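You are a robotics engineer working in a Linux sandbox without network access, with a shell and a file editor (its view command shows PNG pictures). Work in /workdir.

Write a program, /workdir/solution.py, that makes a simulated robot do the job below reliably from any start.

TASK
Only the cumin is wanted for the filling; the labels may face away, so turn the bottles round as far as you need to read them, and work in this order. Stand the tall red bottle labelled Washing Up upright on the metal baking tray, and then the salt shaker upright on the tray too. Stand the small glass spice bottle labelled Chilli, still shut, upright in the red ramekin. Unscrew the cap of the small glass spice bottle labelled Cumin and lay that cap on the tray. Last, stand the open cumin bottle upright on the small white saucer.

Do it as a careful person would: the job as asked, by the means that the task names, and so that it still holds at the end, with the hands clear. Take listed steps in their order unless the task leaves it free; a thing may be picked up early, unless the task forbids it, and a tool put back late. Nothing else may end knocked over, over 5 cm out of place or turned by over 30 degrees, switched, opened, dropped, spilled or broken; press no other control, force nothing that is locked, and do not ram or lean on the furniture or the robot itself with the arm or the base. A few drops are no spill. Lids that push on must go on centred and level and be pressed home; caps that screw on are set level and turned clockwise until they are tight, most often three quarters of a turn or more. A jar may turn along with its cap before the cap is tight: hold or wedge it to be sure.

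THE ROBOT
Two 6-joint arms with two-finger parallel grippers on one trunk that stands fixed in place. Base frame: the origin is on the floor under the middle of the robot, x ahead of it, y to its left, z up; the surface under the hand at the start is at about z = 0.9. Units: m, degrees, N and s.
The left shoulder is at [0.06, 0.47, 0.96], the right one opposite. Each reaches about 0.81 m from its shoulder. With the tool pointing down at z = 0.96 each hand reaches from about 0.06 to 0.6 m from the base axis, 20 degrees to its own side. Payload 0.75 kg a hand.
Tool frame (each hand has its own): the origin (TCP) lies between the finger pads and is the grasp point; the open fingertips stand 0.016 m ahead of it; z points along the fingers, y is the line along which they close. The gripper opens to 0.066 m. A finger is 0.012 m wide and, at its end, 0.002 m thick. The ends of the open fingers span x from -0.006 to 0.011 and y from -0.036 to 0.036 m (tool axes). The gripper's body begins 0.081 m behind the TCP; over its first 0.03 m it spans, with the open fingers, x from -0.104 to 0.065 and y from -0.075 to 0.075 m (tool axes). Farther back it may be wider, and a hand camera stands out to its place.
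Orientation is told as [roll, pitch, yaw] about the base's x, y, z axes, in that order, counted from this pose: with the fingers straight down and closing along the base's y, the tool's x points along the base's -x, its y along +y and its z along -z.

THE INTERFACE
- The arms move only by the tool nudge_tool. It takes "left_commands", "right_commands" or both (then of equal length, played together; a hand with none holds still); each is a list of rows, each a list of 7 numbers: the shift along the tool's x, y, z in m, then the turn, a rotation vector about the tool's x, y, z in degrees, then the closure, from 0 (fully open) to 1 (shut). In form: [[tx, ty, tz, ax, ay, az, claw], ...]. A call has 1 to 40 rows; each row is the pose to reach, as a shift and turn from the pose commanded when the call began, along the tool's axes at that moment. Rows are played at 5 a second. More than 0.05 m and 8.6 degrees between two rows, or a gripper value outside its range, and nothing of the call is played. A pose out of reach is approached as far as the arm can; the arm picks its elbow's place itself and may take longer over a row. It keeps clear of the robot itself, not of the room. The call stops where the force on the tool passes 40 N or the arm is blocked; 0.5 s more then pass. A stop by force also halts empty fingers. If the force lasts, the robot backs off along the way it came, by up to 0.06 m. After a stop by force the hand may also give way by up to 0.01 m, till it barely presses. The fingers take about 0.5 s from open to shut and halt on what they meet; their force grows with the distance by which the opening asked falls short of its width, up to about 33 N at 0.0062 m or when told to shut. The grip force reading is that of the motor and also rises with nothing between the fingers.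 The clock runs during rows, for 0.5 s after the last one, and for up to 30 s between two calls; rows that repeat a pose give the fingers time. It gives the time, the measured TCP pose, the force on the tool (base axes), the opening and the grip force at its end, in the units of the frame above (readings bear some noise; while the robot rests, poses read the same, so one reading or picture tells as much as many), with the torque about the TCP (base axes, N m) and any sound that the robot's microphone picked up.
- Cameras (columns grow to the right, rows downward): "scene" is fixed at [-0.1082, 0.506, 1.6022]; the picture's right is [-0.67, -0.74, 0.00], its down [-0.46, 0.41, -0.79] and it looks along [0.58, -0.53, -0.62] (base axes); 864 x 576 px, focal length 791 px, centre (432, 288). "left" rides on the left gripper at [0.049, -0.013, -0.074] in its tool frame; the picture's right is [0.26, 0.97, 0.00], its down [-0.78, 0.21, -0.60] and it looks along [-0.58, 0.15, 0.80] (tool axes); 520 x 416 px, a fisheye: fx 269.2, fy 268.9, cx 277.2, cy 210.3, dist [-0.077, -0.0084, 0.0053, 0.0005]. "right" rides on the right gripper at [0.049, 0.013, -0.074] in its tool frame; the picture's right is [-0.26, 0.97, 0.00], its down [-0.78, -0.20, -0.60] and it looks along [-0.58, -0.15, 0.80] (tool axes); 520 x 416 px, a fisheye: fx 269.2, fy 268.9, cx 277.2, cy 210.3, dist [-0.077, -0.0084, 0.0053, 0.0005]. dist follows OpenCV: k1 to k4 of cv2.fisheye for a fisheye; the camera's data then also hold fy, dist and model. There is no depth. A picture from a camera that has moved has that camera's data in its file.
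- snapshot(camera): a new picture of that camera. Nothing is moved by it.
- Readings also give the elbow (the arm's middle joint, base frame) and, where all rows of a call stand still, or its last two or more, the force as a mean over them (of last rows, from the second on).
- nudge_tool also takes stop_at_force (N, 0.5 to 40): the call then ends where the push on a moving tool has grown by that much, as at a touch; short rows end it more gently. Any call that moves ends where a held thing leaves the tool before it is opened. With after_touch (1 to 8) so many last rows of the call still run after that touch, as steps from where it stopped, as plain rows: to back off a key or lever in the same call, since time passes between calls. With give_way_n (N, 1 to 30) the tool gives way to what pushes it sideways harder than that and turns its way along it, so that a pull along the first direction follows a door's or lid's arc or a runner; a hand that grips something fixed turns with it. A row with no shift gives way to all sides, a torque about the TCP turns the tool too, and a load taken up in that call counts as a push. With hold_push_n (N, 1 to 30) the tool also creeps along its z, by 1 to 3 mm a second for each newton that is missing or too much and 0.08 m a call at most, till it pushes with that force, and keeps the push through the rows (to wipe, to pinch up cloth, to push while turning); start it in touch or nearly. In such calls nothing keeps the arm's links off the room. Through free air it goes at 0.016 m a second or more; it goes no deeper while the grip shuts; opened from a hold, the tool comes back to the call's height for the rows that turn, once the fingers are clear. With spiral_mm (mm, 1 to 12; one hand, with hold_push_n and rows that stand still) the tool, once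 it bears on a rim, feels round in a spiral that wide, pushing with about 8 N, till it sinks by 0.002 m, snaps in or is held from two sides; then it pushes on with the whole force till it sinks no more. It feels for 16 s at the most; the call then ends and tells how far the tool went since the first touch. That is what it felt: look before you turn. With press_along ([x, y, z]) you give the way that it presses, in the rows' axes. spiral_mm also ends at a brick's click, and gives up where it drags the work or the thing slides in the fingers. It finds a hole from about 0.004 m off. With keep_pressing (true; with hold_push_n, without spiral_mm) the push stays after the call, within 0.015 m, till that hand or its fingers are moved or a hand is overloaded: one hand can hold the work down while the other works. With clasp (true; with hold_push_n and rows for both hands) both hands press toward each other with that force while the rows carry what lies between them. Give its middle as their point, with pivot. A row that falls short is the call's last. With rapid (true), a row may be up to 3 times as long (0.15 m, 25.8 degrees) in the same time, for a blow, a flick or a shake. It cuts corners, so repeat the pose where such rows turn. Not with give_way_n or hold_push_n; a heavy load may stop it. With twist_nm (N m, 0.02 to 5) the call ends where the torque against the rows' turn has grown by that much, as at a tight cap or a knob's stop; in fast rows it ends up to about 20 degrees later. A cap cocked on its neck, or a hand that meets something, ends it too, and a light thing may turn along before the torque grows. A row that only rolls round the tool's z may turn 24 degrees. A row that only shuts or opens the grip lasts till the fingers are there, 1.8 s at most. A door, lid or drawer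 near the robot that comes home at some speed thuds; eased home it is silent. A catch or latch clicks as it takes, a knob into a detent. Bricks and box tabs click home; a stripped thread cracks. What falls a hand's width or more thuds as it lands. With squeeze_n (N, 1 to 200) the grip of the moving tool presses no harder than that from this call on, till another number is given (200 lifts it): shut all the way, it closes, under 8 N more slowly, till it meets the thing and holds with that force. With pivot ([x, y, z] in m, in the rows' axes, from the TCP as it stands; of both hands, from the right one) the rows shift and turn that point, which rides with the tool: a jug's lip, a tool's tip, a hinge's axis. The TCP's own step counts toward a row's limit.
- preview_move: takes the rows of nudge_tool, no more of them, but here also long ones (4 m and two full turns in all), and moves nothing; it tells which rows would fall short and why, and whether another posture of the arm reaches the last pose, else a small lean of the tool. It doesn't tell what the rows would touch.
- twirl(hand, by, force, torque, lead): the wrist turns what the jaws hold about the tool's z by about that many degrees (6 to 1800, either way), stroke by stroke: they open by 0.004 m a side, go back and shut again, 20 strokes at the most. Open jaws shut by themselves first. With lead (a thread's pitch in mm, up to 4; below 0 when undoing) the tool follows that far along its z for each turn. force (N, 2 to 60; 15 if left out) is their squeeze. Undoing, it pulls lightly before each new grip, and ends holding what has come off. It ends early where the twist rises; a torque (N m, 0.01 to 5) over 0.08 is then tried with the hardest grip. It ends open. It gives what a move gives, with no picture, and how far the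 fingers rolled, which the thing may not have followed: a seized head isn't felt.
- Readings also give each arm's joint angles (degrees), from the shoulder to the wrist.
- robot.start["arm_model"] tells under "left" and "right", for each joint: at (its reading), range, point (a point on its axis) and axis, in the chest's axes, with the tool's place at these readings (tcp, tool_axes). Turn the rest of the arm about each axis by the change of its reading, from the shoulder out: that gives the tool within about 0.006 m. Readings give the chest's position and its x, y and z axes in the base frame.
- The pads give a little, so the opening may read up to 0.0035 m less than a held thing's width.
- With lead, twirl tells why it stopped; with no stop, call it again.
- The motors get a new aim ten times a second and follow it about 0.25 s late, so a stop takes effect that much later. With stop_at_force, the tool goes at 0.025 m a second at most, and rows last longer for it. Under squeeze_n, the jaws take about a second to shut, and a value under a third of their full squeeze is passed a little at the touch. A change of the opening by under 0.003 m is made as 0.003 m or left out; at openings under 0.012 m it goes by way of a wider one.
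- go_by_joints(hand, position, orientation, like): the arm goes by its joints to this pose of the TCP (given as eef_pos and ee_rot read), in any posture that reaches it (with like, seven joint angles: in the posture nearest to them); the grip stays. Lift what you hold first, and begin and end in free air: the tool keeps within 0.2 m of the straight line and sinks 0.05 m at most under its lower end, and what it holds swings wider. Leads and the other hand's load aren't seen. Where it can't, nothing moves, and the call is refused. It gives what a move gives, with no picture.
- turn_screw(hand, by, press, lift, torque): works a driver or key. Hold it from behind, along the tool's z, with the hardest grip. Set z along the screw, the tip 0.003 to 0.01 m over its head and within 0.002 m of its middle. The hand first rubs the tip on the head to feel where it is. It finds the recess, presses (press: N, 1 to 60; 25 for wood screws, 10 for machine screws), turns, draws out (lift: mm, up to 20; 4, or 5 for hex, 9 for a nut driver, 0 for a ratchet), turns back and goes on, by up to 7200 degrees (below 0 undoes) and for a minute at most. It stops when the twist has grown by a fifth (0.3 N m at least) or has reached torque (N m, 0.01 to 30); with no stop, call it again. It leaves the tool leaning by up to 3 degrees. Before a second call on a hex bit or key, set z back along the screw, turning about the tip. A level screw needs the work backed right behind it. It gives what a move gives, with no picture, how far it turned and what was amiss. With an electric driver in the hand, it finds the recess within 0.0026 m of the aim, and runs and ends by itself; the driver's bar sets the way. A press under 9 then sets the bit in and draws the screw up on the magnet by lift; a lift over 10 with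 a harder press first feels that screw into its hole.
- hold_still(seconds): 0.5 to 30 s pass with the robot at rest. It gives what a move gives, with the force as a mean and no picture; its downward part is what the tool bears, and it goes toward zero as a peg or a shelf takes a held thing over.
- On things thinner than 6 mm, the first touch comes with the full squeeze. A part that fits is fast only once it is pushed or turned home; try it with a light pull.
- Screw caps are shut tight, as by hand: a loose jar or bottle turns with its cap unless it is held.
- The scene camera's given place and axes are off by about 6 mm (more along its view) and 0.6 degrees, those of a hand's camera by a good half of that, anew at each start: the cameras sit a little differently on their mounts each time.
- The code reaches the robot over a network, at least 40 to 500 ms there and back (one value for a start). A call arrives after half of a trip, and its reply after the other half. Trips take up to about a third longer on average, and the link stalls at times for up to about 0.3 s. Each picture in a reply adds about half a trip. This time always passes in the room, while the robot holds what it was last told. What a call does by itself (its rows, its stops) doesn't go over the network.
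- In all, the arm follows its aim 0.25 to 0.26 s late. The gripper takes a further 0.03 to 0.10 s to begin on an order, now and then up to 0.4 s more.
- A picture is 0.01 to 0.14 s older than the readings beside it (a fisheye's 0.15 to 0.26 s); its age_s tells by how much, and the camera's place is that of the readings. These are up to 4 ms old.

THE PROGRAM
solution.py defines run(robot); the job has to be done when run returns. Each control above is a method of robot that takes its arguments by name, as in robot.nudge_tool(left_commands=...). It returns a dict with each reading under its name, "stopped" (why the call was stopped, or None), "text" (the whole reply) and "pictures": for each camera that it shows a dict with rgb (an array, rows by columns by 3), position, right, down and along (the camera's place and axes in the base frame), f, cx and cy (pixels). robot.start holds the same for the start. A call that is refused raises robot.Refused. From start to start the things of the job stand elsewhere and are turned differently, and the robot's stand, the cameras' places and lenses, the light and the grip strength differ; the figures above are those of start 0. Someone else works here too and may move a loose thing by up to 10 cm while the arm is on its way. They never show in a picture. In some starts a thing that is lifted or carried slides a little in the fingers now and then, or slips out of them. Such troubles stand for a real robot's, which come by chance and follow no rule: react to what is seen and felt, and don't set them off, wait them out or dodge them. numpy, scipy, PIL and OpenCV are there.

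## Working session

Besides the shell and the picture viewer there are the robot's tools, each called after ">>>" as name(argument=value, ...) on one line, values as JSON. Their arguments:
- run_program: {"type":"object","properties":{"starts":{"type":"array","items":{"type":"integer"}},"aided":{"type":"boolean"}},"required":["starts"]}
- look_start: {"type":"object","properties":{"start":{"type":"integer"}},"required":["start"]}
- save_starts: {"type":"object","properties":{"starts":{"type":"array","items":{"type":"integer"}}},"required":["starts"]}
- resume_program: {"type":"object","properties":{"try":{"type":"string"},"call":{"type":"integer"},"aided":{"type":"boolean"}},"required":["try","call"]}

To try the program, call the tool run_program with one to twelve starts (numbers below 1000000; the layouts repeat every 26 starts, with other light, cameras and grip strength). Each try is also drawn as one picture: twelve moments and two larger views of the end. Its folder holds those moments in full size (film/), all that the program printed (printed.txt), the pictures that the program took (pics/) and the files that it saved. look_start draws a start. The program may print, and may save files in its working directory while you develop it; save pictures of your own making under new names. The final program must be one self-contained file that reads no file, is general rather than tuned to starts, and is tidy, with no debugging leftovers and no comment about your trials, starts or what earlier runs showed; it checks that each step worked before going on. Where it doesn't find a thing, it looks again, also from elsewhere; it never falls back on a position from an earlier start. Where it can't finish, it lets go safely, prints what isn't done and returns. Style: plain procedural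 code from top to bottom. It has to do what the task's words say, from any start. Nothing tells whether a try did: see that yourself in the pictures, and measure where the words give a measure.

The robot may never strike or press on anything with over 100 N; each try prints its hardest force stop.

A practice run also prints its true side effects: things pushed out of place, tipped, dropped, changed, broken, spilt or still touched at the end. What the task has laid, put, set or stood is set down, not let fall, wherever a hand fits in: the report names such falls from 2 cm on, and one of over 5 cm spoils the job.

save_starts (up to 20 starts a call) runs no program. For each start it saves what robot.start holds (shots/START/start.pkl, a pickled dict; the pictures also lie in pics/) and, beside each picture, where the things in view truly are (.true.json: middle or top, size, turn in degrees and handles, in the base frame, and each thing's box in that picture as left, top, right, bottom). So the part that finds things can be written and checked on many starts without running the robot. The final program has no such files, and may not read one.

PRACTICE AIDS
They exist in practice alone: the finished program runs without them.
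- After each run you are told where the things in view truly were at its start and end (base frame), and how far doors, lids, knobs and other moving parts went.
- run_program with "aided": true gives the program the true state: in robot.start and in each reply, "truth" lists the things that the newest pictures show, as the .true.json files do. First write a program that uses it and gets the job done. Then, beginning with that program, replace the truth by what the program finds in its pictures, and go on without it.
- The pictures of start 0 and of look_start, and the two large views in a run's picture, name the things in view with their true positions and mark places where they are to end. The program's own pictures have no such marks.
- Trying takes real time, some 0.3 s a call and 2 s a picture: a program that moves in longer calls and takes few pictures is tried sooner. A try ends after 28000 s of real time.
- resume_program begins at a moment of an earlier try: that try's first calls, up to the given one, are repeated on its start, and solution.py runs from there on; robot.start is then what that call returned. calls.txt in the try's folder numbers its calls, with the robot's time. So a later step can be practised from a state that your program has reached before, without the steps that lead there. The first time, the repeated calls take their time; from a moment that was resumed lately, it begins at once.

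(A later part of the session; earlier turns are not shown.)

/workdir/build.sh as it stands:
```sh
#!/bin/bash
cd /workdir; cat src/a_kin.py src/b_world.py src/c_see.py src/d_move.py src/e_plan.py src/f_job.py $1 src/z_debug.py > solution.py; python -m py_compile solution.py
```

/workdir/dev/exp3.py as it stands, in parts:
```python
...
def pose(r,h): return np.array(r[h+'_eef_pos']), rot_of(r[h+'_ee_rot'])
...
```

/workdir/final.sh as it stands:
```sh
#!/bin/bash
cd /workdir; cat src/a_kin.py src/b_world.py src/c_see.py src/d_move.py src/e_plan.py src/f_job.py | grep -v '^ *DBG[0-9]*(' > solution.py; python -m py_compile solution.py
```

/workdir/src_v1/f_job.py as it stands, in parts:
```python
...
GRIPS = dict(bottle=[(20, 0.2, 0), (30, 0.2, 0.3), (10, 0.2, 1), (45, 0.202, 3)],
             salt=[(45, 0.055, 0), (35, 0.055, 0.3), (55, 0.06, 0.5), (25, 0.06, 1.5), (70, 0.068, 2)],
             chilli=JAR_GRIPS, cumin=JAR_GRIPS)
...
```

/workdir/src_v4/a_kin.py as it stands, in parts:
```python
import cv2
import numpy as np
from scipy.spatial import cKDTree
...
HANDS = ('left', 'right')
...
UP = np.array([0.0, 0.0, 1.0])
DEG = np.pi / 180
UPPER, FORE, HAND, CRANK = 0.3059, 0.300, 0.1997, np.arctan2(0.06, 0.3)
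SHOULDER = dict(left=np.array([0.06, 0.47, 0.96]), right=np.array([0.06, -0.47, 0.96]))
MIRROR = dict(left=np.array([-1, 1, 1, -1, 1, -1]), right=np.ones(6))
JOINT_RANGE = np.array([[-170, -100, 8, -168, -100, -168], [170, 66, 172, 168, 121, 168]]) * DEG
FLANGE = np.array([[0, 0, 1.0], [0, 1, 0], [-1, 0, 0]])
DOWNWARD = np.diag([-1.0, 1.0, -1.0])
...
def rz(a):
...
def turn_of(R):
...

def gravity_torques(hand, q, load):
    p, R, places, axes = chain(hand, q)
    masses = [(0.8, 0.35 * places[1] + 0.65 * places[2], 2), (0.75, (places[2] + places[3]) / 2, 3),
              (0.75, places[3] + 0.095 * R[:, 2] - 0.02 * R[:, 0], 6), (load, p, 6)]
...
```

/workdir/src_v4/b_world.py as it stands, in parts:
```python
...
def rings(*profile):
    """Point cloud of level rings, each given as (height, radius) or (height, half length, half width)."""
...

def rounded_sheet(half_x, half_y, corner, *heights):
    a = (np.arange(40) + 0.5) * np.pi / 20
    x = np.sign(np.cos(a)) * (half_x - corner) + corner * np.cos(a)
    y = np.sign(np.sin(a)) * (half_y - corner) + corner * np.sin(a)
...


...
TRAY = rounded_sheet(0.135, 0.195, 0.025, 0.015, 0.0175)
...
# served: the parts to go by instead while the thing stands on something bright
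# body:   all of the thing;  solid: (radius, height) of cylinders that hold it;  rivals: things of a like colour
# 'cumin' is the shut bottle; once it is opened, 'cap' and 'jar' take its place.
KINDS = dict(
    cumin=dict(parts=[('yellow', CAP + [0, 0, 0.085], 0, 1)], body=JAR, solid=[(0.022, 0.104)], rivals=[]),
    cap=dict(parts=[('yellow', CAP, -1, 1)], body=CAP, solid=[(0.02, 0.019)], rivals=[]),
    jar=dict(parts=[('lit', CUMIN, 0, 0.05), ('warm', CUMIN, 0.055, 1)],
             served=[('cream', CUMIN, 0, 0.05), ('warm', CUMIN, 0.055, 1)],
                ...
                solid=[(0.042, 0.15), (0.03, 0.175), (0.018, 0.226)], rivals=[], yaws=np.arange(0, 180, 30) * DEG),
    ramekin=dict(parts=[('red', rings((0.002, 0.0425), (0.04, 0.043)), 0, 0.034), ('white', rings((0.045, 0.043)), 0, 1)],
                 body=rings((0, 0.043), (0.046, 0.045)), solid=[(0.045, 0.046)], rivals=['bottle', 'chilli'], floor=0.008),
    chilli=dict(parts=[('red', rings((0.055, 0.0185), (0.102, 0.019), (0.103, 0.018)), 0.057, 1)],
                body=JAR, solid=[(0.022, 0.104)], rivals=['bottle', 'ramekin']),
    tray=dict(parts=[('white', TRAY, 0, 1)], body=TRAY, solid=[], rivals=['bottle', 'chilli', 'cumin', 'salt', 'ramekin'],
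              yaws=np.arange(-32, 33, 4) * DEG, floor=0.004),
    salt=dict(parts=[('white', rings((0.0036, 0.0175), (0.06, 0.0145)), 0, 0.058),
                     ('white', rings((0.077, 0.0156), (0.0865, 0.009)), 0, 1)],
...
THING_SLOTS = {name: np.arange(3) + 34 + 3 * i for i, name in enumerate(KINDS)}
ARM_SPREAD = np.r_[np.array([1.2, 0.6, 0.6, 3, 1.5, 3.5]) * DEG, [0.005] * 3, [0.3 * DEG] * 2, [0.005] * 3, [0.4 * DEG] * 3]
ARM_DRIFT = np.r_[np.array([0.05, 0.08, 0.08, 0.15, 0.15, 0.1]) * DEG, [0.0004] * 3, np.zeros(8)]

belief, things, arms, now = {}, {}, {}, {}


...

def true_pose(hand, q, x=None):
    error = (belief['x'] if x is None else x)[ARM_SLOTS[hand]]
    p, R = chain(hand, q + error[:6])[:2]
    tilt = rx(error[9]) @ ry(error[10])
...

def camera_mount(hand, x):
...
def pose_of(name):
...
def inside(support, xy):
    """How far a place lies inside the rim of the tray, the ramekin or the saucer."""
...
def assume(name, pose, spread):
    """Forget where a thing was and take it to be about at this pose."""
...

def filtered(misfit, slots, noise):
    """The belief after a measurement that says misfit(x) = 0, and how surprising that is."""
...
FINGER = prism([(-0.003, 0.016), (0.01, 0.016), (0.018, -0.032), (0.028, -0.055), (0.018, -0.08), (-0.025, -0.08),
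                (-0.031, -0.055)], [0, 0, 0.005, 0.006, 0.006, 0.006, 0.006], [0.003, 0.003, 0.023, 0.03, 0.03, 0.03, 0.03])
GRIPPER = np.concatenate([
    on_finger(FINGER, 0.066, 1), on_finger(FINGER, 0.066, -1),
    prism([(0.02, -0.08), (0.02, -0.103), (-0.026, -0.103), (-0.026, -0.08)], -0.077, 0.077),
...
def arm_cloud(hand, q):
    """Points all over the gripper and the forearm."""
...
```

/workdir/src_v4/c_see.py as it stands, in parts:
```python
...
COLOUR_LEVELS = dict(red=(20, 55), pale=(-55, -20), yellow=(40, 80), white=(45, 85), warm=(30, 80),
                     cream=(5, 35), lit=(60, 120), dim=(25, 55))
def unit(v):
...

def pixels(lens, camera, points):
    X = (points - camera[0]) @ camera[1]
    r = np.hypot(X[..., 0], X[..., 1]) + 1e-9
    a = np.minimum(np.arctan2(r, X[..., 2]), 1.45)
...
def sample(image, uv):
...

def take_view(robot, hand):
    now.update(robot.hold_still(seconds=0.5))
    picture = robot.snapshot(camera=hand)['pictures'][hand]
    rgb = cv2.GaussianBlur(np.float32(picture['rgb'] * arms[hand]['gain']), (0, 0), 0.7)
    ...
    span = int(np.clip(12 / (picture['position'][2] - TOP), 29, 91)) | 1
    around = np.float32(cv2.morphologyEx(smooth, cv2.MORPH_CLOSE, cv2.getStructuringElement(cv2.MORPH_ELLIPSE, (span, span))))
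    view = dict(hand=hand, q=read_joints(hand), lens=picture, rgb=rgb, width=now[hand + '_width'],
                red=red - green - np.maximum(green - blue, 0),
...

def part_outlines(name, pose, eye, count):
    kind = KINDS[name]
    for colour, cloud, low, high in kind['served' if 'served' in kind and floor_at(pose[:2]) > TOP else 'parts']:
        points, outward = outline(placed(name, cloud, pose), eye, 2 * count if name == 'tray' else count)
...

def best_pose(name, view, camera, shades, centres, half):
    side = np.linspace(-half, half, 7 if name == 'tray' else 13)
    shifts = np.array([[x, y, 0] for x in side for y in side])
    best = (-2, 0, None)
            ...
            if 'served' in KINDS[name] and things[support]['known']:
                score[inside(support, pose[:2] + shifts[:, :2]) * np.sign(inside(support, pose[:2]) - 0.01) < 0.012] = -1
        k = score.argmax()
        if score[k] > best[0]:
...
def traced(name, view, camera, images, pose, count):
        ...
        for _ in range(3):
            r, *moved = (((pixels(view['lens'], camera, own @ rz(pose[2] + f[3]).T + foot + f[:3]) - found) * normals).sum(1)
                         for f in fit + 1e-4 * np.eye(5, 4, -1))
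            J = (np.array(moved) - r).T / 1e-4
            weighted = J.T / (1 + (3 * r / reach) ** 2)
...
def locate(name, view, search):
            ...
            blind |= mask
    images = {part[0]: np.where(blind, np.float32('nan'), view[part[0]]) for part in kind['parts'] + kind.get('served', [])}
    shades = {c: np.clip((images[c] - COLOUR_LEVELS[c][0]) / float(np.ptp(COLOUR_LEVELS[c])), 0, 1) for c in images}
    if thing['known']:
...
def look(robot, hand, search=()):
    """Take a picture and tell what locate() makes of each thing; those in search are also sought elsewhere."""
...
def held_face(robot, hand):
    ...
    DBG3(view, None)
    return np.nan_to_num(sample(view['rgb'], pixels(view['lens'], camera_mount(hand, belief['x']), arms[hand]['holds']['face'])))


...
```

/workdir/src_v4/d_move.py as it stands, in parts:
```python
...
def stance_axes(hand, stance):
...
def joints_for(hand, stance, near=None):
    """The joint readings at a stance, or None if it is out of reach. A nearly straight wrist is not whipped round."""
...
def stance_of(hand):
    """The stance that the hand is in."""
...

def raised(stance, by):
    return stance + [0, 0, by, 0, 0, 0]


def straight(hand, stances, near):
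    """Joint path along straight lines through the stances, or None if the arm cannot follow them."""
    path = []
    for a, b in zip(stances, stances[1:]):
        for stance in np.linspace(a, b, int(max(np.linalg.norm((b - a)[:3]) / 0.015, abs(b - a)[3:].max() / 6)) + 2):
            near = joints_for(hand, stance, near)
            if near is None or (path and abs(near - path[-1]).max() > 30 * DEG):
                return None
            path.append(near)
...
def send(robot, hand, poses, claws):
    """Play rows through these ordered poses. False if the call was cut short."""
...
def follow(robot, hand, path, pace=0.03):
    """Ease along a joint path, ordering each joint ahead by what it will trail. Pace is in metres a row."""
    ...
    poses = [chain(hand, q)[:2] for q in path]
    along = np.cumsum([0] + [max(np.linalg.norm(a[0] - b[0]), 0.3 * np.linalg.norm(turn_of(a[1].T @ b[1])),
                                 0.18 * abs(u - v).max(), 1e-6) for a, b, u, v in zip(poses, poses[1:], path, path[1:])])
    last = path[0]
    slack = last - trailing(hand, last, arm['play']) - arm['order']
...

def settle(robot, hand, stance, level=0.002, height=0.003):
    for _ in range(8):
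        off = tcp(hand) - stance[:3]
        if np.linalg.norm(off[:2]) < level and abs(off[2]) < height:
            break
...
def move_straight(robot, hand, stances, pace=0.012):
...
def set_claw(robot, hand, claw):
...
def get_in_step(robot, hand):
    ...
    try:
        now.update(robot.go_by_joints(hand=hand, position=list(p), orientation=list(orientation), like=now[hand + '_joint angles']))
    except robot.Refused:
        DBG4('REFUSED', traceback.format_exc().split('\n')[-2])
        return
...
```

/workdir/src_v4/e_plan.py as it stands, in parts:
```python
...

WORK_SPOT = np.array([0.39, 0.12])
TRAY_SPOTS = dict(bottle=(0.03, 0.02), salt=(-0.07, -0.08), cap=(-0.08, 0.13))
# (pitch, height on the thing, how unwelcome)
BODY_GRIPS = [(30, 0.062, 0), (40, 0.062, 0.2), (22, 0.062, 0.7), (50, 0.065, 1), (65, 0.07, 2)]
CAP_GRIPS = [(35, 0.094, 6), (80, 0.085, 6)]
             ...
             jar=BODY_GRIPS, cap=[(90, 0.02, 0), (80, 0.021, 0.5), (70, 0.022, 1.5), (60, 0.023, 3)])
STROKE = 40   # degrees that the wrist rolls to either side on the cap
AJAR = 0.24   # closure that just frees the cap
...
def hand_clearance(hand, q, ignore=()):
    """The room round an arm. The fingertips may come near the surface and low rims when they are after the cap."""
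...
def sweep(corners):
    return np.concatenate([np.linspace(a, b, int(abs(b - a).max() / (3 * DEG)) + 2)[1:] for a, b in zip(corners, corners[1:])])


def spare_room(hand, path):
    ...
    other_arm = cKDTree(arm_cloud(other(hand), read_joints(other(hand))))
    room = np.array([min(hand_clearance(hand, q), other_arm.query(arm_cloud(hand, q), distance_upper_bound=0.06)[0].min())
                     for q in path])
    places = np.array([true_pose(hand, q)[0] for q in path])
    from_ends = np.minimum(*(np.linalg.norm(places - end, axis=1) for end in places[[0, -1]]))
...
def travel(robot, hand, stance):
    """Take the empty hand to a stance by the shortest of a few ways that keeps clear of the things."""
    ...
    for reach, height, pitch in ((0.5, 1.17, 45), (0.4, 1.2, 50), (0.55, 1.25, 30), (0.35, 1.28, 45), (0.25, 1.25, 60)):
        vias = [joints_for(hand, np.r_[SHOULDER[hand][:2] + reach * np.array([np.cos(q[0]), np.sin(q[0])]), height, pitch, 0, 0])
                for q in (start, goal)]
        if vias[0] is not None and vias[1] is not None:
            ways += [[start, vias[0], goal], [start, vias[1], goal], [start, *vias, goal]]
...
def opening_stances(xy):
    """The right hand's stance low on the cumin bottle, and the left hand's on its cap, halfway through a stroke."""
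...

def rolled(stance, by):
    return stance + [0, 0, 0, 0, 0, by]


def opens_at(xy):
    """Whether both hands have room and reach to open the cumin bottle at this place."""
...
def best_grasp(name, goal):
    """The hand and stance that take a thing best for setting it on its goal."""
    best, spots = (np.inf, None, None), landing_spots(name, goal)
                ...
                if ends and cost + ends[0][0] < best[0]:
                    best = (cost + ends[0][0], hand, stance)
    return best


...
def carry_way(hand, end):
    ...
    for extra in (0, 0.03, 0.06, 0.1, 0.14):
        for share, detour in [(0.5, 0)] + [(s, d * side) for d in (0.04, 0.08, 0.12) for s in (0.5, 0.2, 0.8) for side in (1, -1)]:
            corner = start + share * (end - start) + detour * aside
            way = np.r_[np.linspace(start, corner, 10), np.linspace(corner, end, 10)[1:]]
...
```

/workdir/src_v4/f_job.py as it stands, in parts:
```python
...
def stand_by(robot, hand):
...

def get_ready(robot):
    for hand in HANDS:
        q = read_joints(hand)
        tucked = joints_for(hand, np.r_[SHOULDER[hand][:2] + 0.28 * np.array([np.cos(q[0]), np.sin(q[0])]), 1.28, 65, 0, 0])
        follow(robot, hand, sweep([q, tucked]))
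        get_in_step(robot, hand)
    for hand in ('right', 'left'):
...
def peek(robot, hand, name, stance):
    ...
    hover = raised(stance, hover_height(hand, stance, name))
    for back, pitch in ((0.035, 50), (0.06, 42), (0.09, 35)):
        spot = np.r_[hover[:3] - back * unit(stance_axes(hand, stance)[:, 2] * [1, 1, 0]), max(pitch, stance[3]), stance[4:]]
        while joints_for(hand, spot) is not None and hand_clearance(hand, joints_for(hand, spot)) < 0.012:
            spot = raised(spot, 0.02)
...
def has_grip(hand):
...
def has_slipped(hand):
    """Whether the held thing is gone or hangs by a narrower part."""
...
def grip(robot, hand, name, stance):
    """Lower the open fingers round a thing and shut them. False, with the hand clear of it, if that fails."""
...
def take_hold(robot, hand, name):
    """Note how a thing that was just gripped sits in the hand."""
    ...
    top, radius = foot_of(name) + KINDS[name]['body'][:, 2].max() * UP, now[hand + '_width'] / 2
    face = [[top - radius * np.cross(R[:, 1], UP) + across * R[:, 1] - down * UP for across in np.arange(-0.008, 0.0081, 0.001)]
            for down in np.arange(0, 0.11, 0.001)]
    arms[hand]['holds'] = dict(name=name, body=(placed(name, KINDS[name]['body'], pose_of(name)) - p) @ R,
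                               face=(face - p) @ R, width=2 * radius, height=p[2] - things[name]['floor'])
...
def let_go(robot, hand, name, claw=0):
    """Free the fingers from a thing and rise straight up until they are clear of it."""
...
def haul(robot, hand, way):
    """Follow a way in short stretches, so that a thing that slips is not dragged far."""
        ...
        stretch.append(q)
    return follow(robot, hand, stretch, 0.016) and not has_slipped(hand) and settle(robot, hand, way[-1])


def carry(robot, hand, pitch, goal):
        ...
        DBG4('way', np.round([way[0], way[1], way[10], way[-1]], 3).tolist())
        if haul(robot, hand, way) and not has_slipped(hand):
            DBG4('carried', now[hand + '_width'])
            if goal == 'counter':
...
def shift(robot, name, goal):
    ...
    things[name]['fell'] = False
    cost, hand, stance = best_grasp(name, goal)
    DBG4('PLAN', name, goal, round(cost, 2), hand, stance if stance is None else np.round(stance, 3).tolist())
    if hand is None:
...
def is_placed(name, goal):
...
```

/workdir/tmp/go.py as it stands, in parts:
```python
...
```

```bash
cd /workdir && python - <<'EOF'
def edit(path, pairs):
    s = open(path).read()
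    for a, b in pairs:
        assert s.count(a) == 1, (path, s.count(a), a)
        s = s.replace(a, b)
    open(path, 'w').write(s)

edit('src/a_kin.py', [
("import cv2\n", '''"""Stand the washing-up liquid, salt and chilli in their places, open the cumin and stand it on the saucer.

The things are found in the hand cameras' pictures by colour and outline: the Chilli bottle is the one with red powder
under a red cap, the Cumin bottle the one with brown powder under a yellow cap. The same pictures show how far each
arm truly is from its readings. After every attempt at a step the robot looks again and takes up the first step that
is not done.
"""
import cv2
'''),
("DEG = np.pi / 180\n", "DEG = np.pi / 180\n\n\n# ---------------------------------------------------------------- the arms\n\n"),
("def gravity_torques(hand, q, load):\n", 'def gravity_torques(hand, q, load):\n    """What each joint bears from the weight of the links and of a load in kg."""\n'),
])

edit('src/b_world.py', [
("""    ramekin=dict(parts=[('red', rings((0.002, 0.0425), (0.04, 0.043)), 0, 0.034), ('white', rings((0.045, 0.043)), 0, 1)],
                 body=rings((0, 0.043), (0.046, 0.045)), solid=[(0.045, 0.046)], rivals=['bottle', 'chilli'], floor=0.008),
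""", """    ramekin=dict(parts=[('red', rings((0.002, 0.0425), (0.04, 0.043)), 0, 0.034),
                        ('white', rings((0.045, 0.043)), 0, 1)],
                 body=rings((0, 0.043), (0.046, 0.045)), solid=[(0.045, 0.046)], rivals=['bottle', 'chilli'],
                 floor=0.008),
"""),
("""    tray=dict(parts=[('white', TRAY, 0, 1)], body=TRAY, solid=[], rivals=['bottle', 'chilli', 'cumin', 'salt', 'ramekin'],
              yaws=np.arange(-32, 33, 4) * DEG, floor=0.004),
""", """    tray=dict(parts=[('white', TRAY, 0, 1)], body=TRAY, solid=[],
              rivals=['bottle', 'chilli', 'cumin', 'salt', 'ramekin'], yaws=np.arange(-32, 33, 4) * DEG, floor=0.004),
"""),
("""# body:   all of the thing;  solid: (radius, height) of cylinders that hold it;  rivals: things of a like colour
""", """# body:   all of the thing
# solid:  (radius, height) of cylinders that hold it
# rivals: things of a like colour
# yaws:   the turns to try for a thing that is not round
# floor:  the height at which other things stand on it
"""),
("""ARM_SPREAD = np.r_[np.array([1.2, 0.6, 0.6, 3, 1.5, 3.5]) * DEG, [0.005] * 3, [0.3 * DEG] * 2, [0.005] * 3, [0.4 * DEG] * 3]
""", """ARM_SPREAD = np.r_[np.array([1.2, 0.6, 0.6, 3, 1.5, 3.5]) * DEG, [0.005] * 3, [0.3 * DEG] * 2,
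                   [0.005] * 3, [0.4 * DEG] * 3]
"""),
("belief, things, arms, now = {}, {}, {}, {}\n", "belief, things, arms = {}, {}, {}\nnow = {}  # the robot's latest readings\n"),
("""                (-0.031, -0.055)], [0, 0, 0.005, 0.006, 0.006, 0.006, 0.006], [0.003, 0.003, 0.023, 0.03, 0.03, 0.03, 0.03])
""", """                (-0.031, -0.055)],
               inner=[0, 0, 0.005, 0.006, 0.006, 0.006, 0.006], outer=[0.003, 0.003, 0.023, 0.03, 0.03, 0.03, 0.03])
"""),
("def true_pose(hand, q, x=None):\n", 'def true_pose(hand, q, x=None):\n    """Where the tool is believed to be at these joint readings."""\n'),
("def rounded_sheet(half_x, half_y, corner, *heights):\n", 'def rounded_sheet(half_x, half_y, corner, *heights):\n    """Point cloud of a level rectangle with round corners, at each of the heights."""\n'),
("def filtered(misfit, slots, noise):", "def filtered(misfit, slots, noise):"),
])

edit('src/c_see.py', [
("def pixels(lens, camera, points):\n", 'def pixels(lens, camera, points):\n    """Where points show in a fisheye camera, given as (place, axes)."""\n'),
("def take_view(robot, hand):\n", 'def take_view(robot, hand):\n    """A picture at rest, with a map for each colour in COLOUR_LEVELS and the pixels that show nothing of the room."""\n'),
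("""    around = np.float32(cv2.morphologyEx(smooth, cv2.MORPH_CLOSE, cv2.getStructuringElement(cv2.MORPH_ELLIPSE, (span, span))))
""", """    disc = cv2.getStructuringElement(cv2.MORPH_ELLIPSE, (span, span))
    around = np.float32(cv2.morphologyEx(smooth, cv2.MORPH_CLOSE, disc))
"""),
("def part_outlines(name, pose, eye, count):\n", 'def part_outlines(name, pose, eye, count):\n    """For each part of a thing at a pose: its colour, the points of its outline that show and the way out at each."""\n'),
("def best_pose(name, view, camera, shades, centres, half):\n", 'def best_pose(name, view, camera, shades, centres, half):\n    """Score, share in view and pose of the best match on grids that reach so far to each side of the centres."""\n'),
("""                score[inside(support, pose[:2] + shifts[:, :2]) * np.sign(inside(support, pose[:2]) - 0.01) < 0.012] = -1
""", """                on_it = np.sign(inside(support, pose[:2]) - 0.01)
                score[on_it * inside(support, pose[:2] + shifts[:, :2]) < 0.012] = -1
"""),
("""            r, *moved = (((pixels(view['lens'], camera, own @ rz(pose[2] + f[3]).T + foot + f[:3]) - found) * normals).sum(1)
                         for f in fit + 1e-4 * np.eye(5, 4, -1))
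""", """            clouds = (own @ rz(pose[2] + f[3]).T + foot + f[:3] for f in fit + 1e-4 * np.eye(5, 4, -1))
            r, *moved = (((pixels(view['lens'], camera, cloud) - found) * normals).sum(1) for cloud in clouds)
"""),
("""    images = {part[0]: np.where(blind, np.float32('nan'), view[part[0]]) for part in kind['parts'] + kind.get('served', [])}
""", """    colours = {part[0] for part in kind['parts'] + kind.get('served', [])}
    images = {c: np.where(blind, np.float32('nan'), view[c]) for c in colours}
"""),
("""    return np.nan_to_num(sample(view['rgb'], pixels(view['lens'], camera_mount(hand, belief['x']), arms[hand]['holds']['face'])))
""", """    uv = pixels(view['lens'], camera_mount(hand, belief['x']), arms[hand]['holds']['face'])
    return np.nan_to_num(sample(view['rgb'], uv))
"""),
])

edit('src/d_move.py', [
("""    along = np.cumsum([0] + [max(np.linalg.norm(a[0] - b[0]), 0.3 * np.linalg.norm(turn_of(a[1].T @ b[1])),
                                 0.18 * abs(u - v).max(), 1e-6) for a, b, u, v in zip(poses, poses[1:], path, path[1:])])
""", """    lengths = [max(np.linalg.norm(a[0] - b[0]), 0.3 * np.linalg.norm(turn_of(a[1].T @ b[1])), 0.18 * abs(dq).max(), 1e-6)
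               for a, b, dq in zip(poses, poses[1:], np.diff(path, axis=0))]
    along = np.cumsum([0] + lengths)
""".replace("0.18 * abs(dq).max(), 1e-6)\n               for a, b, dq in zip(poses, poses[1:], np.diff(path, axis=0))]", "0.18 * turn, 1e-6)\n               for a, b, turn in zip(poses, poses[1:], abs(np.diff(path, axis=0)).max(1))]")),
("""        now.update(robot.go_by_joints(hand=hand, position=list(p), orientation=list(orientation), like=now[hand + '_joint angles']))
""", """        now.update(robot.go_by_joints(hand=hand, position=list(p), orientation=list(orientation),
                                      like=now[hand + '_joint angles']))
"""),
("def settle(robot, hand, stance, level=0.002, height=0.003):\n", 'def settle(robot, hand, stance):\n    """Correct the hand until it rests at the stance. False if it is held off."""\n'),
("np.linalg.norm(off[:2]) < level and abs(off[2]) < height:", "np.linalg.norm(off[:2]) < 0.002 and abs(off[2]) < 0.003:"),
("""def raised(stance, by):
    return stance + [0, 0, by, 0, 0, 0]
""", """def raised(stance, by):
    return stance + [0, 0, by, 0, 0, 0]


def rolled(stance, by):
    return stance + [0, 0, 0, 0, 0, by]


def drawn_in(hand, q, reach, height, pitch):
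    \"\"\"Joints that point the arm the same way as q, with the TCP at this reach from the shoulder.\"\"\"
    return joints_for(hand, np.r_[SHOULDER[hand][:2] + reach * rz(q[0])[:2, 0], height, pitch, 0, 0])
"""),
])

edit('src/e_plan.py', [
("""def rolled(stance, by):
    return stance + [0, 0, 0, 0, 0, by]


""", ""),
("""    return np.concatenate([np.linspace(a, b, int(abs(b - a).max() / (3 * DEG)) + 2)[1:] for a, b in zip(corners, corners[1:])])
""", """    \"\"\"Joint path in fine steps through the corners, without the first.\"\"\"
    return np.concatenate([np.linspace(a, b, int(abs(b - a).max() / (3 * DEG)) + 2)[1:]
                           for a, b in zip(corners, corners[1:])])
"""),
("""    room = np.array([min(hand_clearance(hand, q), other_arm.query(arm_cloud(hand, q), distance_upper_bound=0.06)[0].min())
                     for q in path])
""", """    room = np.minimum([hand_clearance(hand, q) for q in path],
                      [other_arm.query(arm_cloud(hand, q), distance_upper_bound=0.06)[0].min() for q in path])
"""),
("""        vias = [joints_for(hand, np.r_[SHOULDER[hand][:2] + reach * np.array([np.cos(q[0]), np.sin(q[0])]), height, pitch, 0, 0])
                for q in (start, goal)]
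""", """        vias = [drawn_in(hand, q, reach, height, pitch) for q in (start, goal)]
"""),
("""        for share, detour in [(0.5, 0)] + [(s, d * side) for d in (0.04, 0.08, 0.12) for s in (0.5, 0.2, 0.8) for side in (1, -1)]:
""", """        for share, detour in DETOURS:
"""),
("""STROKE = 40 ""","""# (share of the way, distance aside)
DETOURS = [(0.5, 0)] + [(share, side * by) for by in (0.04, 0.08, 0.12) for share in (0.5, 0.2, 0.8) for side in (1, -1)]
STROKE = 40 """.replace("for by in (0.04, 0.08, 0.12) for share in (0.5, 0.2, 0.8) for side in (1, -1)]", "for by in (0.04, 0.08, 0.12)\n                        for share in (0.5, 0.2, 0.8) for side in (1, -1)]")),
("""WORK_SPOT = np.array([0.39, 0.12])
TRAY_SPOTS = dict(bottle=(0.03, 0.02), salt=(-0.07, -0.08), cap=(-0.08, 0.13))
# (pitch, height on the thing, how unwelcome)
""", """WORK_SPOT = np.array([0.39, 0.12])  # both hands reach well round here
TRAY_SPOTS = dict(bottle=(0.03, 0.02), salt=(-0.07, -0.08), cap=(-0.08, 0.13))  # wished for, in the tray's axes
# (pitch, height on the thing, how unwelcome)
"""),
('''    """The hand and stance that take a thing best for setting it on its goal."""''', '''    """The hand and stance that take a thing best for setting it on its goal; None for both if there are none."""'''),
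("""                    best = (cost + ends[0][0], hand, stance)
    return best
""", """                    best = (cost + ends[0][0], hand, stance)
    return best[1:]
"""),
])

edit('src/f_job.py', [
("""        tucked = joints_for(hand, np.r_[SHOULDER[hand][:2] + 0.28 * np.array([np.cos(q[0]), np.sin(q[0])]), 1.28, 65, 0, 0])
        follow(robot, hand, sweep([q, tucked]))
""", """        follow(robot, hand, sweep([q, drawn_in(hand, q, 0.28, 1.28, 65)]))
"""),
("def get_ready(robot):\n", 'def get_ready(robot):\n    """Draw both arms in, calibrate their cameras and stand by."""\n'),
("""    for back, pitch in ((0.035, 50), (0.06, 42), (0.09, 35)):
        spot = np.r_[hover[:3] - back * unit(stance_axes(hand, stance)[:, 2] * [1, 1, 0]), max(pitch, stance[3]), stance[4:]]
""", """    ahead = unit(stance_axes(hand, stance)[:, 2] * [1, 1, 0])
    for back, pitch in ((0.035, 50), (0.06, 42), (0.09, 35)):
        spot = np.r_[hover[:3] - back * ahead, max(pitch, stance[3]), stance[4:]]
"""),
("""    face = [[top - radius * np.cross(R[:, 1], UP) + across * R[:, 1] - down * UP for across in np.arange(-0.008, 0.0081, 0.001)]
            for down in np.arange(0, 0.11, 0.001)]
""", """    near_top = top - radius * np.cross(R[:, 1], UP)
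    face = [[near_top + across * R[:, 1] - down * UP for across in np.arange(-0.008, 0.0081, 0.001)]
            for down in np.arange(0, 0.11, 0.001)]
"""),
("        if haul(robot, hand, way) and not has_slipped(hand):\n", "        if haul(robot, hand, way):\n"),
("""    return follow(robot, hand, stretch, 0.016) and not has_slipped(hand) and settle(robot, hand, way[-1])
""", """    return (follow(robot, hand, stretch, 0.016) and not has_slipped(hand)
            and settle(robot, hand, way[-1]) and not has_slipped(hand))
"""),
("    cost, hand, stance = best_grasp(name, goal)\n    DBG4('PLAN', name, goal, round(cost, 2), hand,", "    hand, stance = best_grasp(name, goal)\n    DBG4('PLAN', name, goal, 0, hand,"),
])
EOF
./final.sh; awk 'length>120{print NR": "length": "$0}' solution.py; grep -n "best_grasp" tmp/plan.py; sed -n '/^STEPS/,$p' solution.py
```

```text
20:        cost,hand,st=best_grasp(name,goal)
STEPS = [('bottle', 'tray', 'stand the washing-up bottle on the tray'),
         ('salt', 'tray', 'stand the salt shaker on the tray'),
         ('chilli', 'ramekin', 'stand the chilli bottle in the ramekin'),
         ('cap', 'tray', 'unscrew the cap of the cumin bottle and lay it on the tray'),
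         ('jar', 'saucer', 'stand the open cumin bottle on the saucer')]
WATCH = dict(left=np.array([0.33, 0.26, 1.27, 68, 0, 0]), right=np.array([0.3, -0.22, 1.24, 70, 0, 0]))
VIEWPOINTS = [('left', WATCH['left']), ('right', WATCH['right']),
              ('left', np.array([0.3, 0.39, 1.28, 72, 0, 0])), ('left', np.array([0.27, 0.14, 1.24, 68, 0, 0])),
              ('right', np.array([0.29, -0.06, 1.2, 64, 0, 0])), ('right', np.array([0.42, -0.12, 1.19, 62, 0, 0])),
              ('left', np.array([0.45, 0.22, 1.27, 55, 0, 0])), ('left', np.array([0.24, 0.46, 1.28, 68, 0, 0])),
              ('left', np.array([0.42, 0.42, 1.27, 60, 0, 0]))]


def is_at(hand, stance):
    return np.linalg.norm(tcp(hand) - stance[:3]) < 0.03


def stand_by(robot, hand):
    for _ in range(3):
        if is_at(hand, WATCH[hand]) or travel(robot, hand, WATCH[hand]):
            break
    if not arms[hand]['in_step']:
        get_in_step(robot, hand)


def get_ready(robot):
    """Draw both arms in, calibrate their cameras and stand by."""
    for hand in HANDS:
        q = read_joints(hand)
        follow(robot, hand, sweep([q, drawn_in(hand, q, 0.28, 1.28, 65)]))
        get_in_step(robot, hand)
    for hand in ('right', 'left'):
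        for y, roll in ((0.45, 0), (0.3, 0), (0.4, 40)):
            travel(robot, hand, np.array([0.45, y if hand == 'left' else y - 0.7, 1.34, 5, 0, roll]))
            if calibrate_camera(robot, hand):
                break
        stand_by(robot, hand)


def survey(robot, names, least=2):
    """Look from one viewpoint after another until each of these things has been seen anew from two sides."""
    names = [name for name in names if name in things and things[name]['exists']]
    for name in names:
        things[name]['seen_from'] = []
    for count, (hand, stance) in enumerate(VIEWPOINTS, 1):
        stand_by(robot, other(hand))
        if not is_at(hand, stance):
            travel(robot, hand, stance)
        look(robot, hand, KINDS)
        if count >= least and all(is_sure(name) for name in names):
            break
    stand_by(robot, hand)


def peek(robot, hand, name, stance):
    """From just short of a thing, check that it still stands where the stance expects it."""
    hover = raised(stance, hover_height(hand, stance, name))
    ahead = unit(stance_axes(hand, stance)[:, 2] * [1, 1, 0])
    for back, pitch in ((0.035, 50), (0.06, 42), (0.09, 35)):
        spot = np.r_[hover[:3] - back * ahead, max(pitch, stance[3]), stance[4:]]
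        while joints_for(hand, spot) is not None and hand_clearance(hand, joints_for(hand, spot)) < 0.012:
            spot = raised(spot, 0.02)
        if travel(robot, hand, spot):
            return look(robot, hand)[name] and np.linalg.norm(pose_of(name)[:2] - stance[:2]) < 0.012
    return False


def has_grip(hand):
    return now[hand + '_width'] > 0.01


def has_slipped(hand):
    """Whether the held thing is gone or hangs by a narrower part."""
    held = arms[hand]['holds']
    return now[hand + '_width'] < held['width'] - (0.006 if held['name'] == 'bottle' else 0.002)


def feel_down(robot, hand, lowest):
    """Go down in small steps until the hand stops following, at most to this stance."""
    stuck = stops = 0
    while stuck < 2 and stops < 4 and tcp(hand)[2] > lowest[2] + 0.002 and has_grip(hand):
        z = tcp(hand)[2]
        if step_to(robot, hand, raised(lowest, z - lowest[2] - 0.004)):
            stuck = stuck + 1 if tcp(hand)[2] > z - 0.0015 else 0
        else:
            stops += 1


def grip(robot, hand, name, stance):
    """Lower the open fingers round a thing and shut them. False, with the hand clear of it, if that fails."""
    if not peek(robot, hand, name, stance):
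        return False
    stance = np.r_[pose_of(name)[:2], stance[2:]]
    hover = raised(stance, hover_height(hand, stance, name))
    if not (travel(robot, hand, hover) and settle(robot, hand, hover)):
        return False
    above = raised(stance, 0.012 if name == 'cap' else 0)
    if move_straight(robot, hand, [hover, above]) and settle(robot, hand, above):
        if name == 'cap':
            feel_down(robot, hand, stance)
        set_claw(robot, hand, 1)
        if has_grip(hand):
            return True
    let_go(robot, hand, name)
    return False


def take_hold(robot, hand, name):
    """Note how a thing that was just gripped sits in the hand."""
    p, R = true_pose(hand, read_joints(hand))
    top, radius = foot_of(name) + KINDS[name]['body'][:, 2].max() * UP, now[hand + '_width'] / 2
    near_top = top - radius * np.cross(R[:, 1], UP)
    face = [[near_top + across * R[:, 1] - down * UP for across in np.arange(-0.008, 0.0081, 0.001)]
            for down in np.arange(0, 0.11, 0.001)]
    arms[hand]['holds'] = dict(name=name, body=(placed(name, KINDS[name]['body'], pose_of(name)) - p) @ R,
                               face=(face - p) @ R, width=2 * radius, height=p[2] - things[name]['floor'])
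    arms[hand]['holds']['picture'] = held_face(robot, hand)


def let_go(robot, hand, name, claw=0):
    """Free the fingers from a thing and rise straight up until they are clear of it."""
    if arms[hand]['holds']:
        things[name]['fell'] = not has_grip(hand)
        arms[hand]['holds'] = None
        assume(name, np.r_[tcp(hand)[:2], pose_of(name)[2]], 0.01)
    if has_grip(hand):
        set_claw(robot, hand, claw)
    for share in (1, 0.8, 0.6):
        stance = stance_of(hand)
        if move_straight(robot, hand, [stance, raised(stance, max(0.02, share * hover_height(hand, stance, name)))]):
            break
    if arms[hand]['claw']:
        set_claw(robot, hand, 0)


def set_down(robot, hand, stance):
    """Lower the held thing until it stands, by feel all the way if it has slipped, and let go of it."""
    if not has_slipped(hand):
        near = raised(stance, 0.016 + slide_of(robot, hand))
        if tcp(hand)[2] > near[2]:
            move_straight(robot, hand, [stance_of(hand), near])
    feel_down(robot, hand, raised(stance, -0.022))
    let_go(robot, hand, arms[hand]['holds']['name'])


def haul(robot, hand, way):
    """Follow a way in short stretches, so that a thing that slips is not dragged far."""
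    stretch = []
    for q in straight(hand, way, read_joints(hand)):
        if stretch and np.linalg.norm((true_pose(hand, q)[0] - tcp(hand))[:2]) > 0.025:
            if not follow(robot, hand, stretch, 0.016) or has_slipped(hand):
                return False
            stretch = []
        stretch.append(q)
    return (follow(robot, hand, stretch, 0.016) and not has_slipped(hand)
            and settle(robot, hand, way[-1]) and not has_slipped(hand))


def carry(robot, hand, pitch, goal):
    """Take the lifted thing to its goal and set it down; to the counter if the goal is gone or it slips onto a rim."""
    held = arms[hand]['holds']
    for _ in range(5):
        if has_slipped(hand):
            if not has_grip(hand) or clearance(np.r_[tcp(hand)[:2], TOP][None]) > KINDS[held['name']]['solid'][0][0]:
                break
            held.update(height=held['height'] + LIFT, width=now[hand + '_width'])
            goal = 'counter'
        way, end = best_way(hand, pitch, goal)
        if way is None:
            break
        if haul(robot, hand, way):
            if goal == 'counter':
                return set_down(robot, hand, end)
            before = pose_of(goal).copy()
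            look(robot, hand)
            if is_at(other(hand), WATCH[other(hand)]) and look(robot, other(hand), [goal])[goal] is False:
                goal = 'counter'
            elif np.linalg.norm((pose_of(goal) - before)[:2]) < 0.006:
                return set_down(robot, hand, end)
    stance = stance_of(hand)
    stance[2] = floor_at(stance[:2]) + held['height']
    set_down(robot, hand, stance)


def shift(robot, name, goal):
    """One attempt at moving a thing to a goal. False if no hand can do that from where it stands."""
    things[name]['fell'] = False
    hand, stance = best_grasp(name, goal)
    if hand is None:
        return False
    if grip(robot, hand, name, stance):
        take_hold(robot, hand, name)
        stance[:3] = tcp(hand)
        lifted = move_straight(robot, hand, [stance, raised(stance, LIFT)])
        if lifted and not has_slipped(hand) and slide_of(robot, hand) < 0.009:
            carry(robot, hand, stance[3], goal)
        else:
            set_down(robot, hand, stance)
    stand_by(robot, hand)
    return True


def unscrew(robot, top):
    """Turn the cap anticlockwise, stroke by stroke, until a light pull lifts it off the bottle in the right hand."""
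    first, last = rolled(top, STROKE), rolled(top, -STROKE)
    for stroke in range(12):
        if not (move_straight(robot, 'left', [last if stroke else top, first], 0.03) and settle(robot, 'left', first)):
            return False
        set_claw(robot, 'left', 1)
        if not (has_grip('left') and has_grip('right') and move_straight(robot, 'left', [first, last], 0.025)):
            return False
        if stroke >= 2:
            apart = tcp('left')[2] - tcp('right')[2]
            step_to(robot, 'left', np.r_[last[:2], tcp('left')[2] + 0.01, last[3:]])
            if tcp('left')[2] - tcp('right')[2] > apart + 0.004:
                return move_straight(robot, 'left', [raised(last, 0.01), raised(last, 0.035)]) and has_grip('right')
            step_to(robot, 'left', last)
        set_claw(robot, 'left', AJAR)
    return False


def lay_cap_down(robot):
    """With the cap just off and in the left hand: take it aside and lay it on the tray."""
    things['cumin'].update(exists=False, known=False)
    assume('jar', pose_of('cumin'), 0.004)
    assume('cap', np.r_[tcp('left')[:2], 0], 0.004)
    things['cap']['floor'] = tcp('left')[2] - GRIPS['cap'][0][1]
    take_hold(robot, 'left', 'cap')
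    stance = stance_of('left')
    away = np.r_[stance[:2] + 0.1 * unit(stance[:2] - SHOULDER['right'][:2]), stance[2], 90, 0, 0]
    move_straight(robot, 'left', [stance, away], 0.018)
    carry(robot, 'left', 90, 'tray')


def open_cumin(robot):
    """One attempt at holding the cumin bottle, taking its cap off and laying that on the tray."""
    if not grip(robot, 'right', 'cumin', opening_stances(pose_of('cumin')[:2])[0]):
        return
    assume('cumin', pose_of('cumin').copy(), 0.004)
    top = opening_stances(pose_of('cumin')[:2])[1]
    hover = raised(top, 0.05)
    outside = hover + np.r_[0.1 * unit(SHOULDER['left'][:2] - top[:2]), 0.04, 0, 0, 0]
    if travel(robot, 'left', outside) and move_straight(robot, 'left', [outside, hover], 0.02):
        if look(robot, 'left')['cumin']:
            top[:2] = hover[:2] = pose_of('cumin')[:2]
            set_claw(robot, 'left', 0.15)
            if settle(robot, 'left', hover) and move_straight(robot, 'left', [hover, top]) and unscrew(robot, top):
                lay_cap_down(robot)
        if things['cumin']['exists']:
            let_go(robot, 'left', 'cumin', AJAR)
    stand_by(robot, 'left')
    let_go(robot, 'right', 'cumin' if things['cumin']['exists'] else 'jar')


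def is_placed(name, goal):
    """Whether a thing was set down on its goal and has not been seen anywhere else since."""
    margin = dict(tray=0.008 + KINDS[name]['solid'][0][0], ramekin=0.02, saucer=0.055)[goal]
    return (things[name]['known'] and things[goal]['known'] and not things[name]['fell']
            and inside(goal, pose_of(name)[:2]) > margin)


def steps_left():
    return [(name, goal) for name, goal, _ in STEPS if not is_placed(name, goal)]


def attempt(robot, name, goal):
    """One attempt at a step, or at what has to come first for it. False if its things are not found or not reached."""
    if not things[name]['exists']:
        name = 'cumin'
    if not (things[name]['seen_from'] and things[goal]['seen_from']):
        survey(robot, [name, goal])
        return bool(things[name]['seen_from'] and things[goal]['seen_from'])
    if name == 'cumin' and opens_at(pose_of(name)[:2]):
        open_cumin(robot)
    elif not (name != 'cumin' and shift(robot, name, goal) or is_placed(name, goal) or shift(robot, name, 'counter')):
        return False
    survey(robot, ['cumin', 'cap', 'jar', goal] if name == 'cumin' else [name, goal])
    return True


def run(robot):
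    begin(robot.start)
    get_ready(robot)
    survey(robot, KINDS, 5)
    for _ in range(24):
        if not steps_left():
            survey(robot, KINDS)
        if not steps_left() or not attempt(robot, *steps_left()[0]):
            break
    for name, goal, words in STEPS:
        if not (is_placed(name, goal) and things[name]['seen_from']):
            print('Not done:', words)
```

```bash
cd /workdir && python - <<'EOF'
def edit(path, pairs):
    s = open(path).read()
    for a, b in pairs:
        assert s.count(a) == 1, (path, s.count(a), a)
        s = s.replace(a, b)
    open(path, 'w').write(s)
s=open('src/f_job.py').read()
a=s.index("def lay_cap_down(robot):"); b=s.index("def is_placed(name, goal):")
s=s[:a]+'''def take_cap(robot):
    """Bring the left hand down on the cap of the bottle in the right hand and unscrew it. Whether it came off."""
    top = opening_stances(pose_of('cumin')[:2])[1]
    hover = raised(top, 0.05)
    outside = hover + np.r_[0.1 * unit(SHOULDER['left'][:2] - top[:2]), 0.04, 0, 0, 0]
    if not (travel(robot, 'left', outside) and move_straight(robot, 'left', [outside, hover], 0.02)):
        return False
    came_off = False
    if look(robot, 'left')['cumin']:
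        top[:2] = hover[:2] = pose_of('cumin')[:2]
        set_claw(robot, 'left', 0.15)
        came_off = settle(robot, 'left', hover) and move_straight(robot, 'left', [hover, top]) and unscrew(robot, top)
    if not (came_off and has_grip('left')):
        let_go(robot, 'left', 'cumin', AJAR)
    return came_off


def note_cap_off():
    things['cumin'].update(exists=False, known=False)
    for name in ('jar', 'cap'):
        assume(name, pose_of('cumin'), 0.004)


def lay_cap_down(robot):
    """With the cap just off and in the left hand: take it aside and lay it on the tray."""
    stance = stance_of('left')
    assume('cap', np.r_[stance[:2], 0], 0.004)
    things['cap']['floor'] = stance[2] - GRIPS['cap'][0][1]
    take_hold(robot, 'left', 'cap')
    away = np.r_[stance[:2] + 0.1 * unit(stance[:2] - SHOULDER['right'][:2]), stance[2], 90, 0, 0]
    move_straight(robot, 'left', [stance, away], 0.018)
    carry(robot, 'left', 90, 'tray')


def open_cumin(robot):
    """One attempt at holding the cumin bottle, taking its cap off and laying that on the tray."""
    if not grip(robot, 'right', 'cumin', opening_stances(pose_of('cumin')[:2])[0]):
        return
    DBG4('holding', now['right_width'])
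    assume('cumin', pose_of('cumin').copy(), 0.004)
    came_off = take_cap(robot)
    slipped = came_off and not has_grip('left')
    if came_off and not slipped:
        note_cap_off()
        lay_cap_down(robot)
    stand_by(robot, 'left')
    let_go(robot, 'right', 'cumin' if things['cumin']['exists'] else 'jar')
    if slipped:
        DBG4('SLIPPED cap')
        stand_by(robot, 'right')
        if not any(look(robot, hand)['cumin'] for hand in HANDS):
            note_cap_off()
            things['cap']['fell'] = True


'''+s[b:]
open('src/f_job.py','w').write(s)
edit('src/f_job.py',[
("""    if name == 'cumin' and opens_at(pose_of(name)[:2]):
        open_cumin(robot)
    elif not (name != 'cumin' and shift(robot, name, goal) or is_placed(name, goal) or shift(robot, name, 'counter')):
        return False
""","""    if name != 'cumin':
        if not (shift(robot, name, goal) or is_placed(name, goal) or shift(robot, name, 'counter')):
            return False
    elif opens_at(pose_of(name)[:2]):
        open_cumin(robot)
    elif not shift(robot, name, 'counter'):
        return False
"""),
("    names = [name for name in names if name in things and things[name]['exists']]","    names = [name for name in names if things[name]['exists']]"),
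])
EOF
cat > tmp/chaos3.py <<'EOF'
_unscrew, _n = unscrew, []
def unscrew(robot, top):
    ok = _unscrew(robot, top)
    if ok and len(_n) < 2:
        if _n:
            s = stance_of('left')
            move_straight(robot, 'left', [s, s + np.r_[0.028 * unit(s[:2] - SHOULDER['right'][:2]), 0, 0, 0, 0]])
        _n.append(1)
        send(robot, 'left', [arms['left']['aim']] * 10, [0.3] * 4 + [1] * 6)
        DBG4('CHAOS drop', now['left_width'])
    return ok
EOF
cat tmp/chaos3.py tmp/go.py > tmp/go3.py
sed -i "s/cost,hand,st=best_grasp(name,goal)/hand,st=best_grasp(name,goal); cost=0/" tmp/plan.py
grep -n -B8 "holding" runs/019_start0/log.txt | cut -c1-100; grep -n "look#" runs/019_start0/log.txt | cut -c1-40 | sed -n 25,42p
```

```text
137-402 travel right [0.3, -0.22, 1.24, 70.0, 0.0, 0.0] 0.169
138-406 SURVEY 5 missing []
139-406 travel right [0.34, 0.087, 1.063, 50.0, 0.0, 0.0] 0.032
140-412 look#42 r cum 1.00/1.0 s0 | ram 0.42/0.3 s3 | chi 0.67/0.5 s2 | tra 0.80/0.8 s3 | sal 0.31/0
141-412 travel right [0.355, 0.118, 1.063, 12.5, 0.0, 0.0] 0.026
142-416 settled right 0 [-1.9  0.2  1.2]
143-422 settled right 1 [-0.4 -0.4 -2.2]
144-426 closed right cumin 0.0399 32.5
145:426 holding 0.0399
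118:356 look#34 r bot 0.49/0.3 s1 | ram 
119:357 look#35 l cum 1.00/1.0 s0 | sau 
128:383 look#37 l cum 1.00/1.0 s0 | sau 
129:384 look#38 r cum 0.00/0.1 X | sau 1
131:389 look#39 l cum 1.00/1.0 s1 | sau 
133:394 look#40 l cum 0.97/1.0 s2 | sau 
136:402 look#41 r cum 1.00/1.0 s0 | sau 
140:412 look#42 r cum 1.00/1.0 s0 | ram 
147:435 look#43 l cum 0.70/0.5 s2 | sau 
162:559 look#45 l cap 0.95/1.0 s2 | jar 
163:561 look#46 r jar 0.89/0.6 s0 | sau 
165:566 look#47 l cap 0.96/1.0 s1 | jar 
170:575 look#48 l cap 1.00/1.0 s0 | jar 
183:618 look#50 l tra 0.41/0.3 s26 X | s
184:620 look#51 r jar 0.94/0.6 s1 | sau 
190:642 look#52 l cap 1.00/1.0 s0 | jar 
191:644 look#53 r cap 1.00/0.7 s0 | jar 
195:650 look#54 l jar 0.82/1.0 s14 | sau
```

```bash
cd /workdir && python mkres.py 019_start0 41 tmp/go3.py; grep snapshot runs/019_start0/calls.txt | awk '$2>395 && $2<415'
```

```text
runs/019_start0 call ['202']
202 402.6 s snapshot
206 412.5 s snapshot
```

>>> resume_program(try="019_start0", call=202)

```text
start 0: the program ran to its end; ended at 1010 s after 292 calls; force stops 0; side effects: none; picture: runs/021_start0/film.png
truly, at the start (base frame, m): washing-up liquid middle [0.36, 0.327, 1.012], turned 112.0 degrees; baking tray middle [0.66, 0.23, 0.909], turned -90.0 degrees; salt shaker middle [0.38, 0.21, 0.944], turned 90.0 degrees; spice jar middle [0.473, 0.101, 0.95], turned 132.0 degrees; ramekin middle [0.58, -0.05, 0.923], turned -90.0 degrees; spice jar middle [0.352, 0.114, 0.95], turned -95.0 degrees; saucer middle [0.43, -0.11, 0.91], turned -90.0 degrees; lid middle [0.352, 0.114, 0.994], turned -95.0 degrees; lid middle [0.473, 0.101, 0.994], turned 132.0 degrees; dough scrap middle [0.602, -0.595, 0.904]; dough round middle [0.624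, -0.554, 0.906]; round dough cutter middle [0.652, -0.482, 0.925], turned -83.0 degrees; top left chest drawer middle [0.498, 0.175, 0.78], slid to 0.0 (shut 0.0, open 0.475); dough round middle [0.634, -0.614, 0.905]
truly, at the end (base frame, m): washing-up liquid middle [0.683, 0.242, 1.016], turned 118.0 degrees; baking tray middle [0.66, 0.23, 0.909], turned -90.0 degrees; salt shaker middle [0.568, 0.187, 0.948], turned 100.0 degrees; spice jar middle [0.585, -0.048, 0.958], turned 86.0 degrees; ramekin middle [0.58, -0.05, 0.923], turned -90.0 degrees; spice jar middle [0.426, -0.113, 0.956], turned -74.0 degrees; saucer middle [0.43, -0.11, 0.91], turned -90.0 degrees; lid middle [0.426, -0.113, 1.004], turned -156.0 degrees; lid middle [0.585, -0.048, 1.002], turned 86.0 degrees
truly, parts that move: top left chest drawer slides from 0 (shut) to 475 (open) mm: 0 at the start, 0 to 0 on the way, 0 at the end; cooker oven dial turns from 0 (shut) to 260 (open) degrees: 0 at the start, 0 to 0 on the way, 0 at the end; second left chest drawer slides from 0 (shut) to 475 (open) mm: 0 at the start, 0 to 0 on the way, 0 at the end; cooker front right knob turns from 180 (shut) to 0 (open) degrees: 180 at the start, 180 to 180 on the way, 180 at the end
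Not done: unscrew the cap of the cumin bottle and lay it on the tray
```

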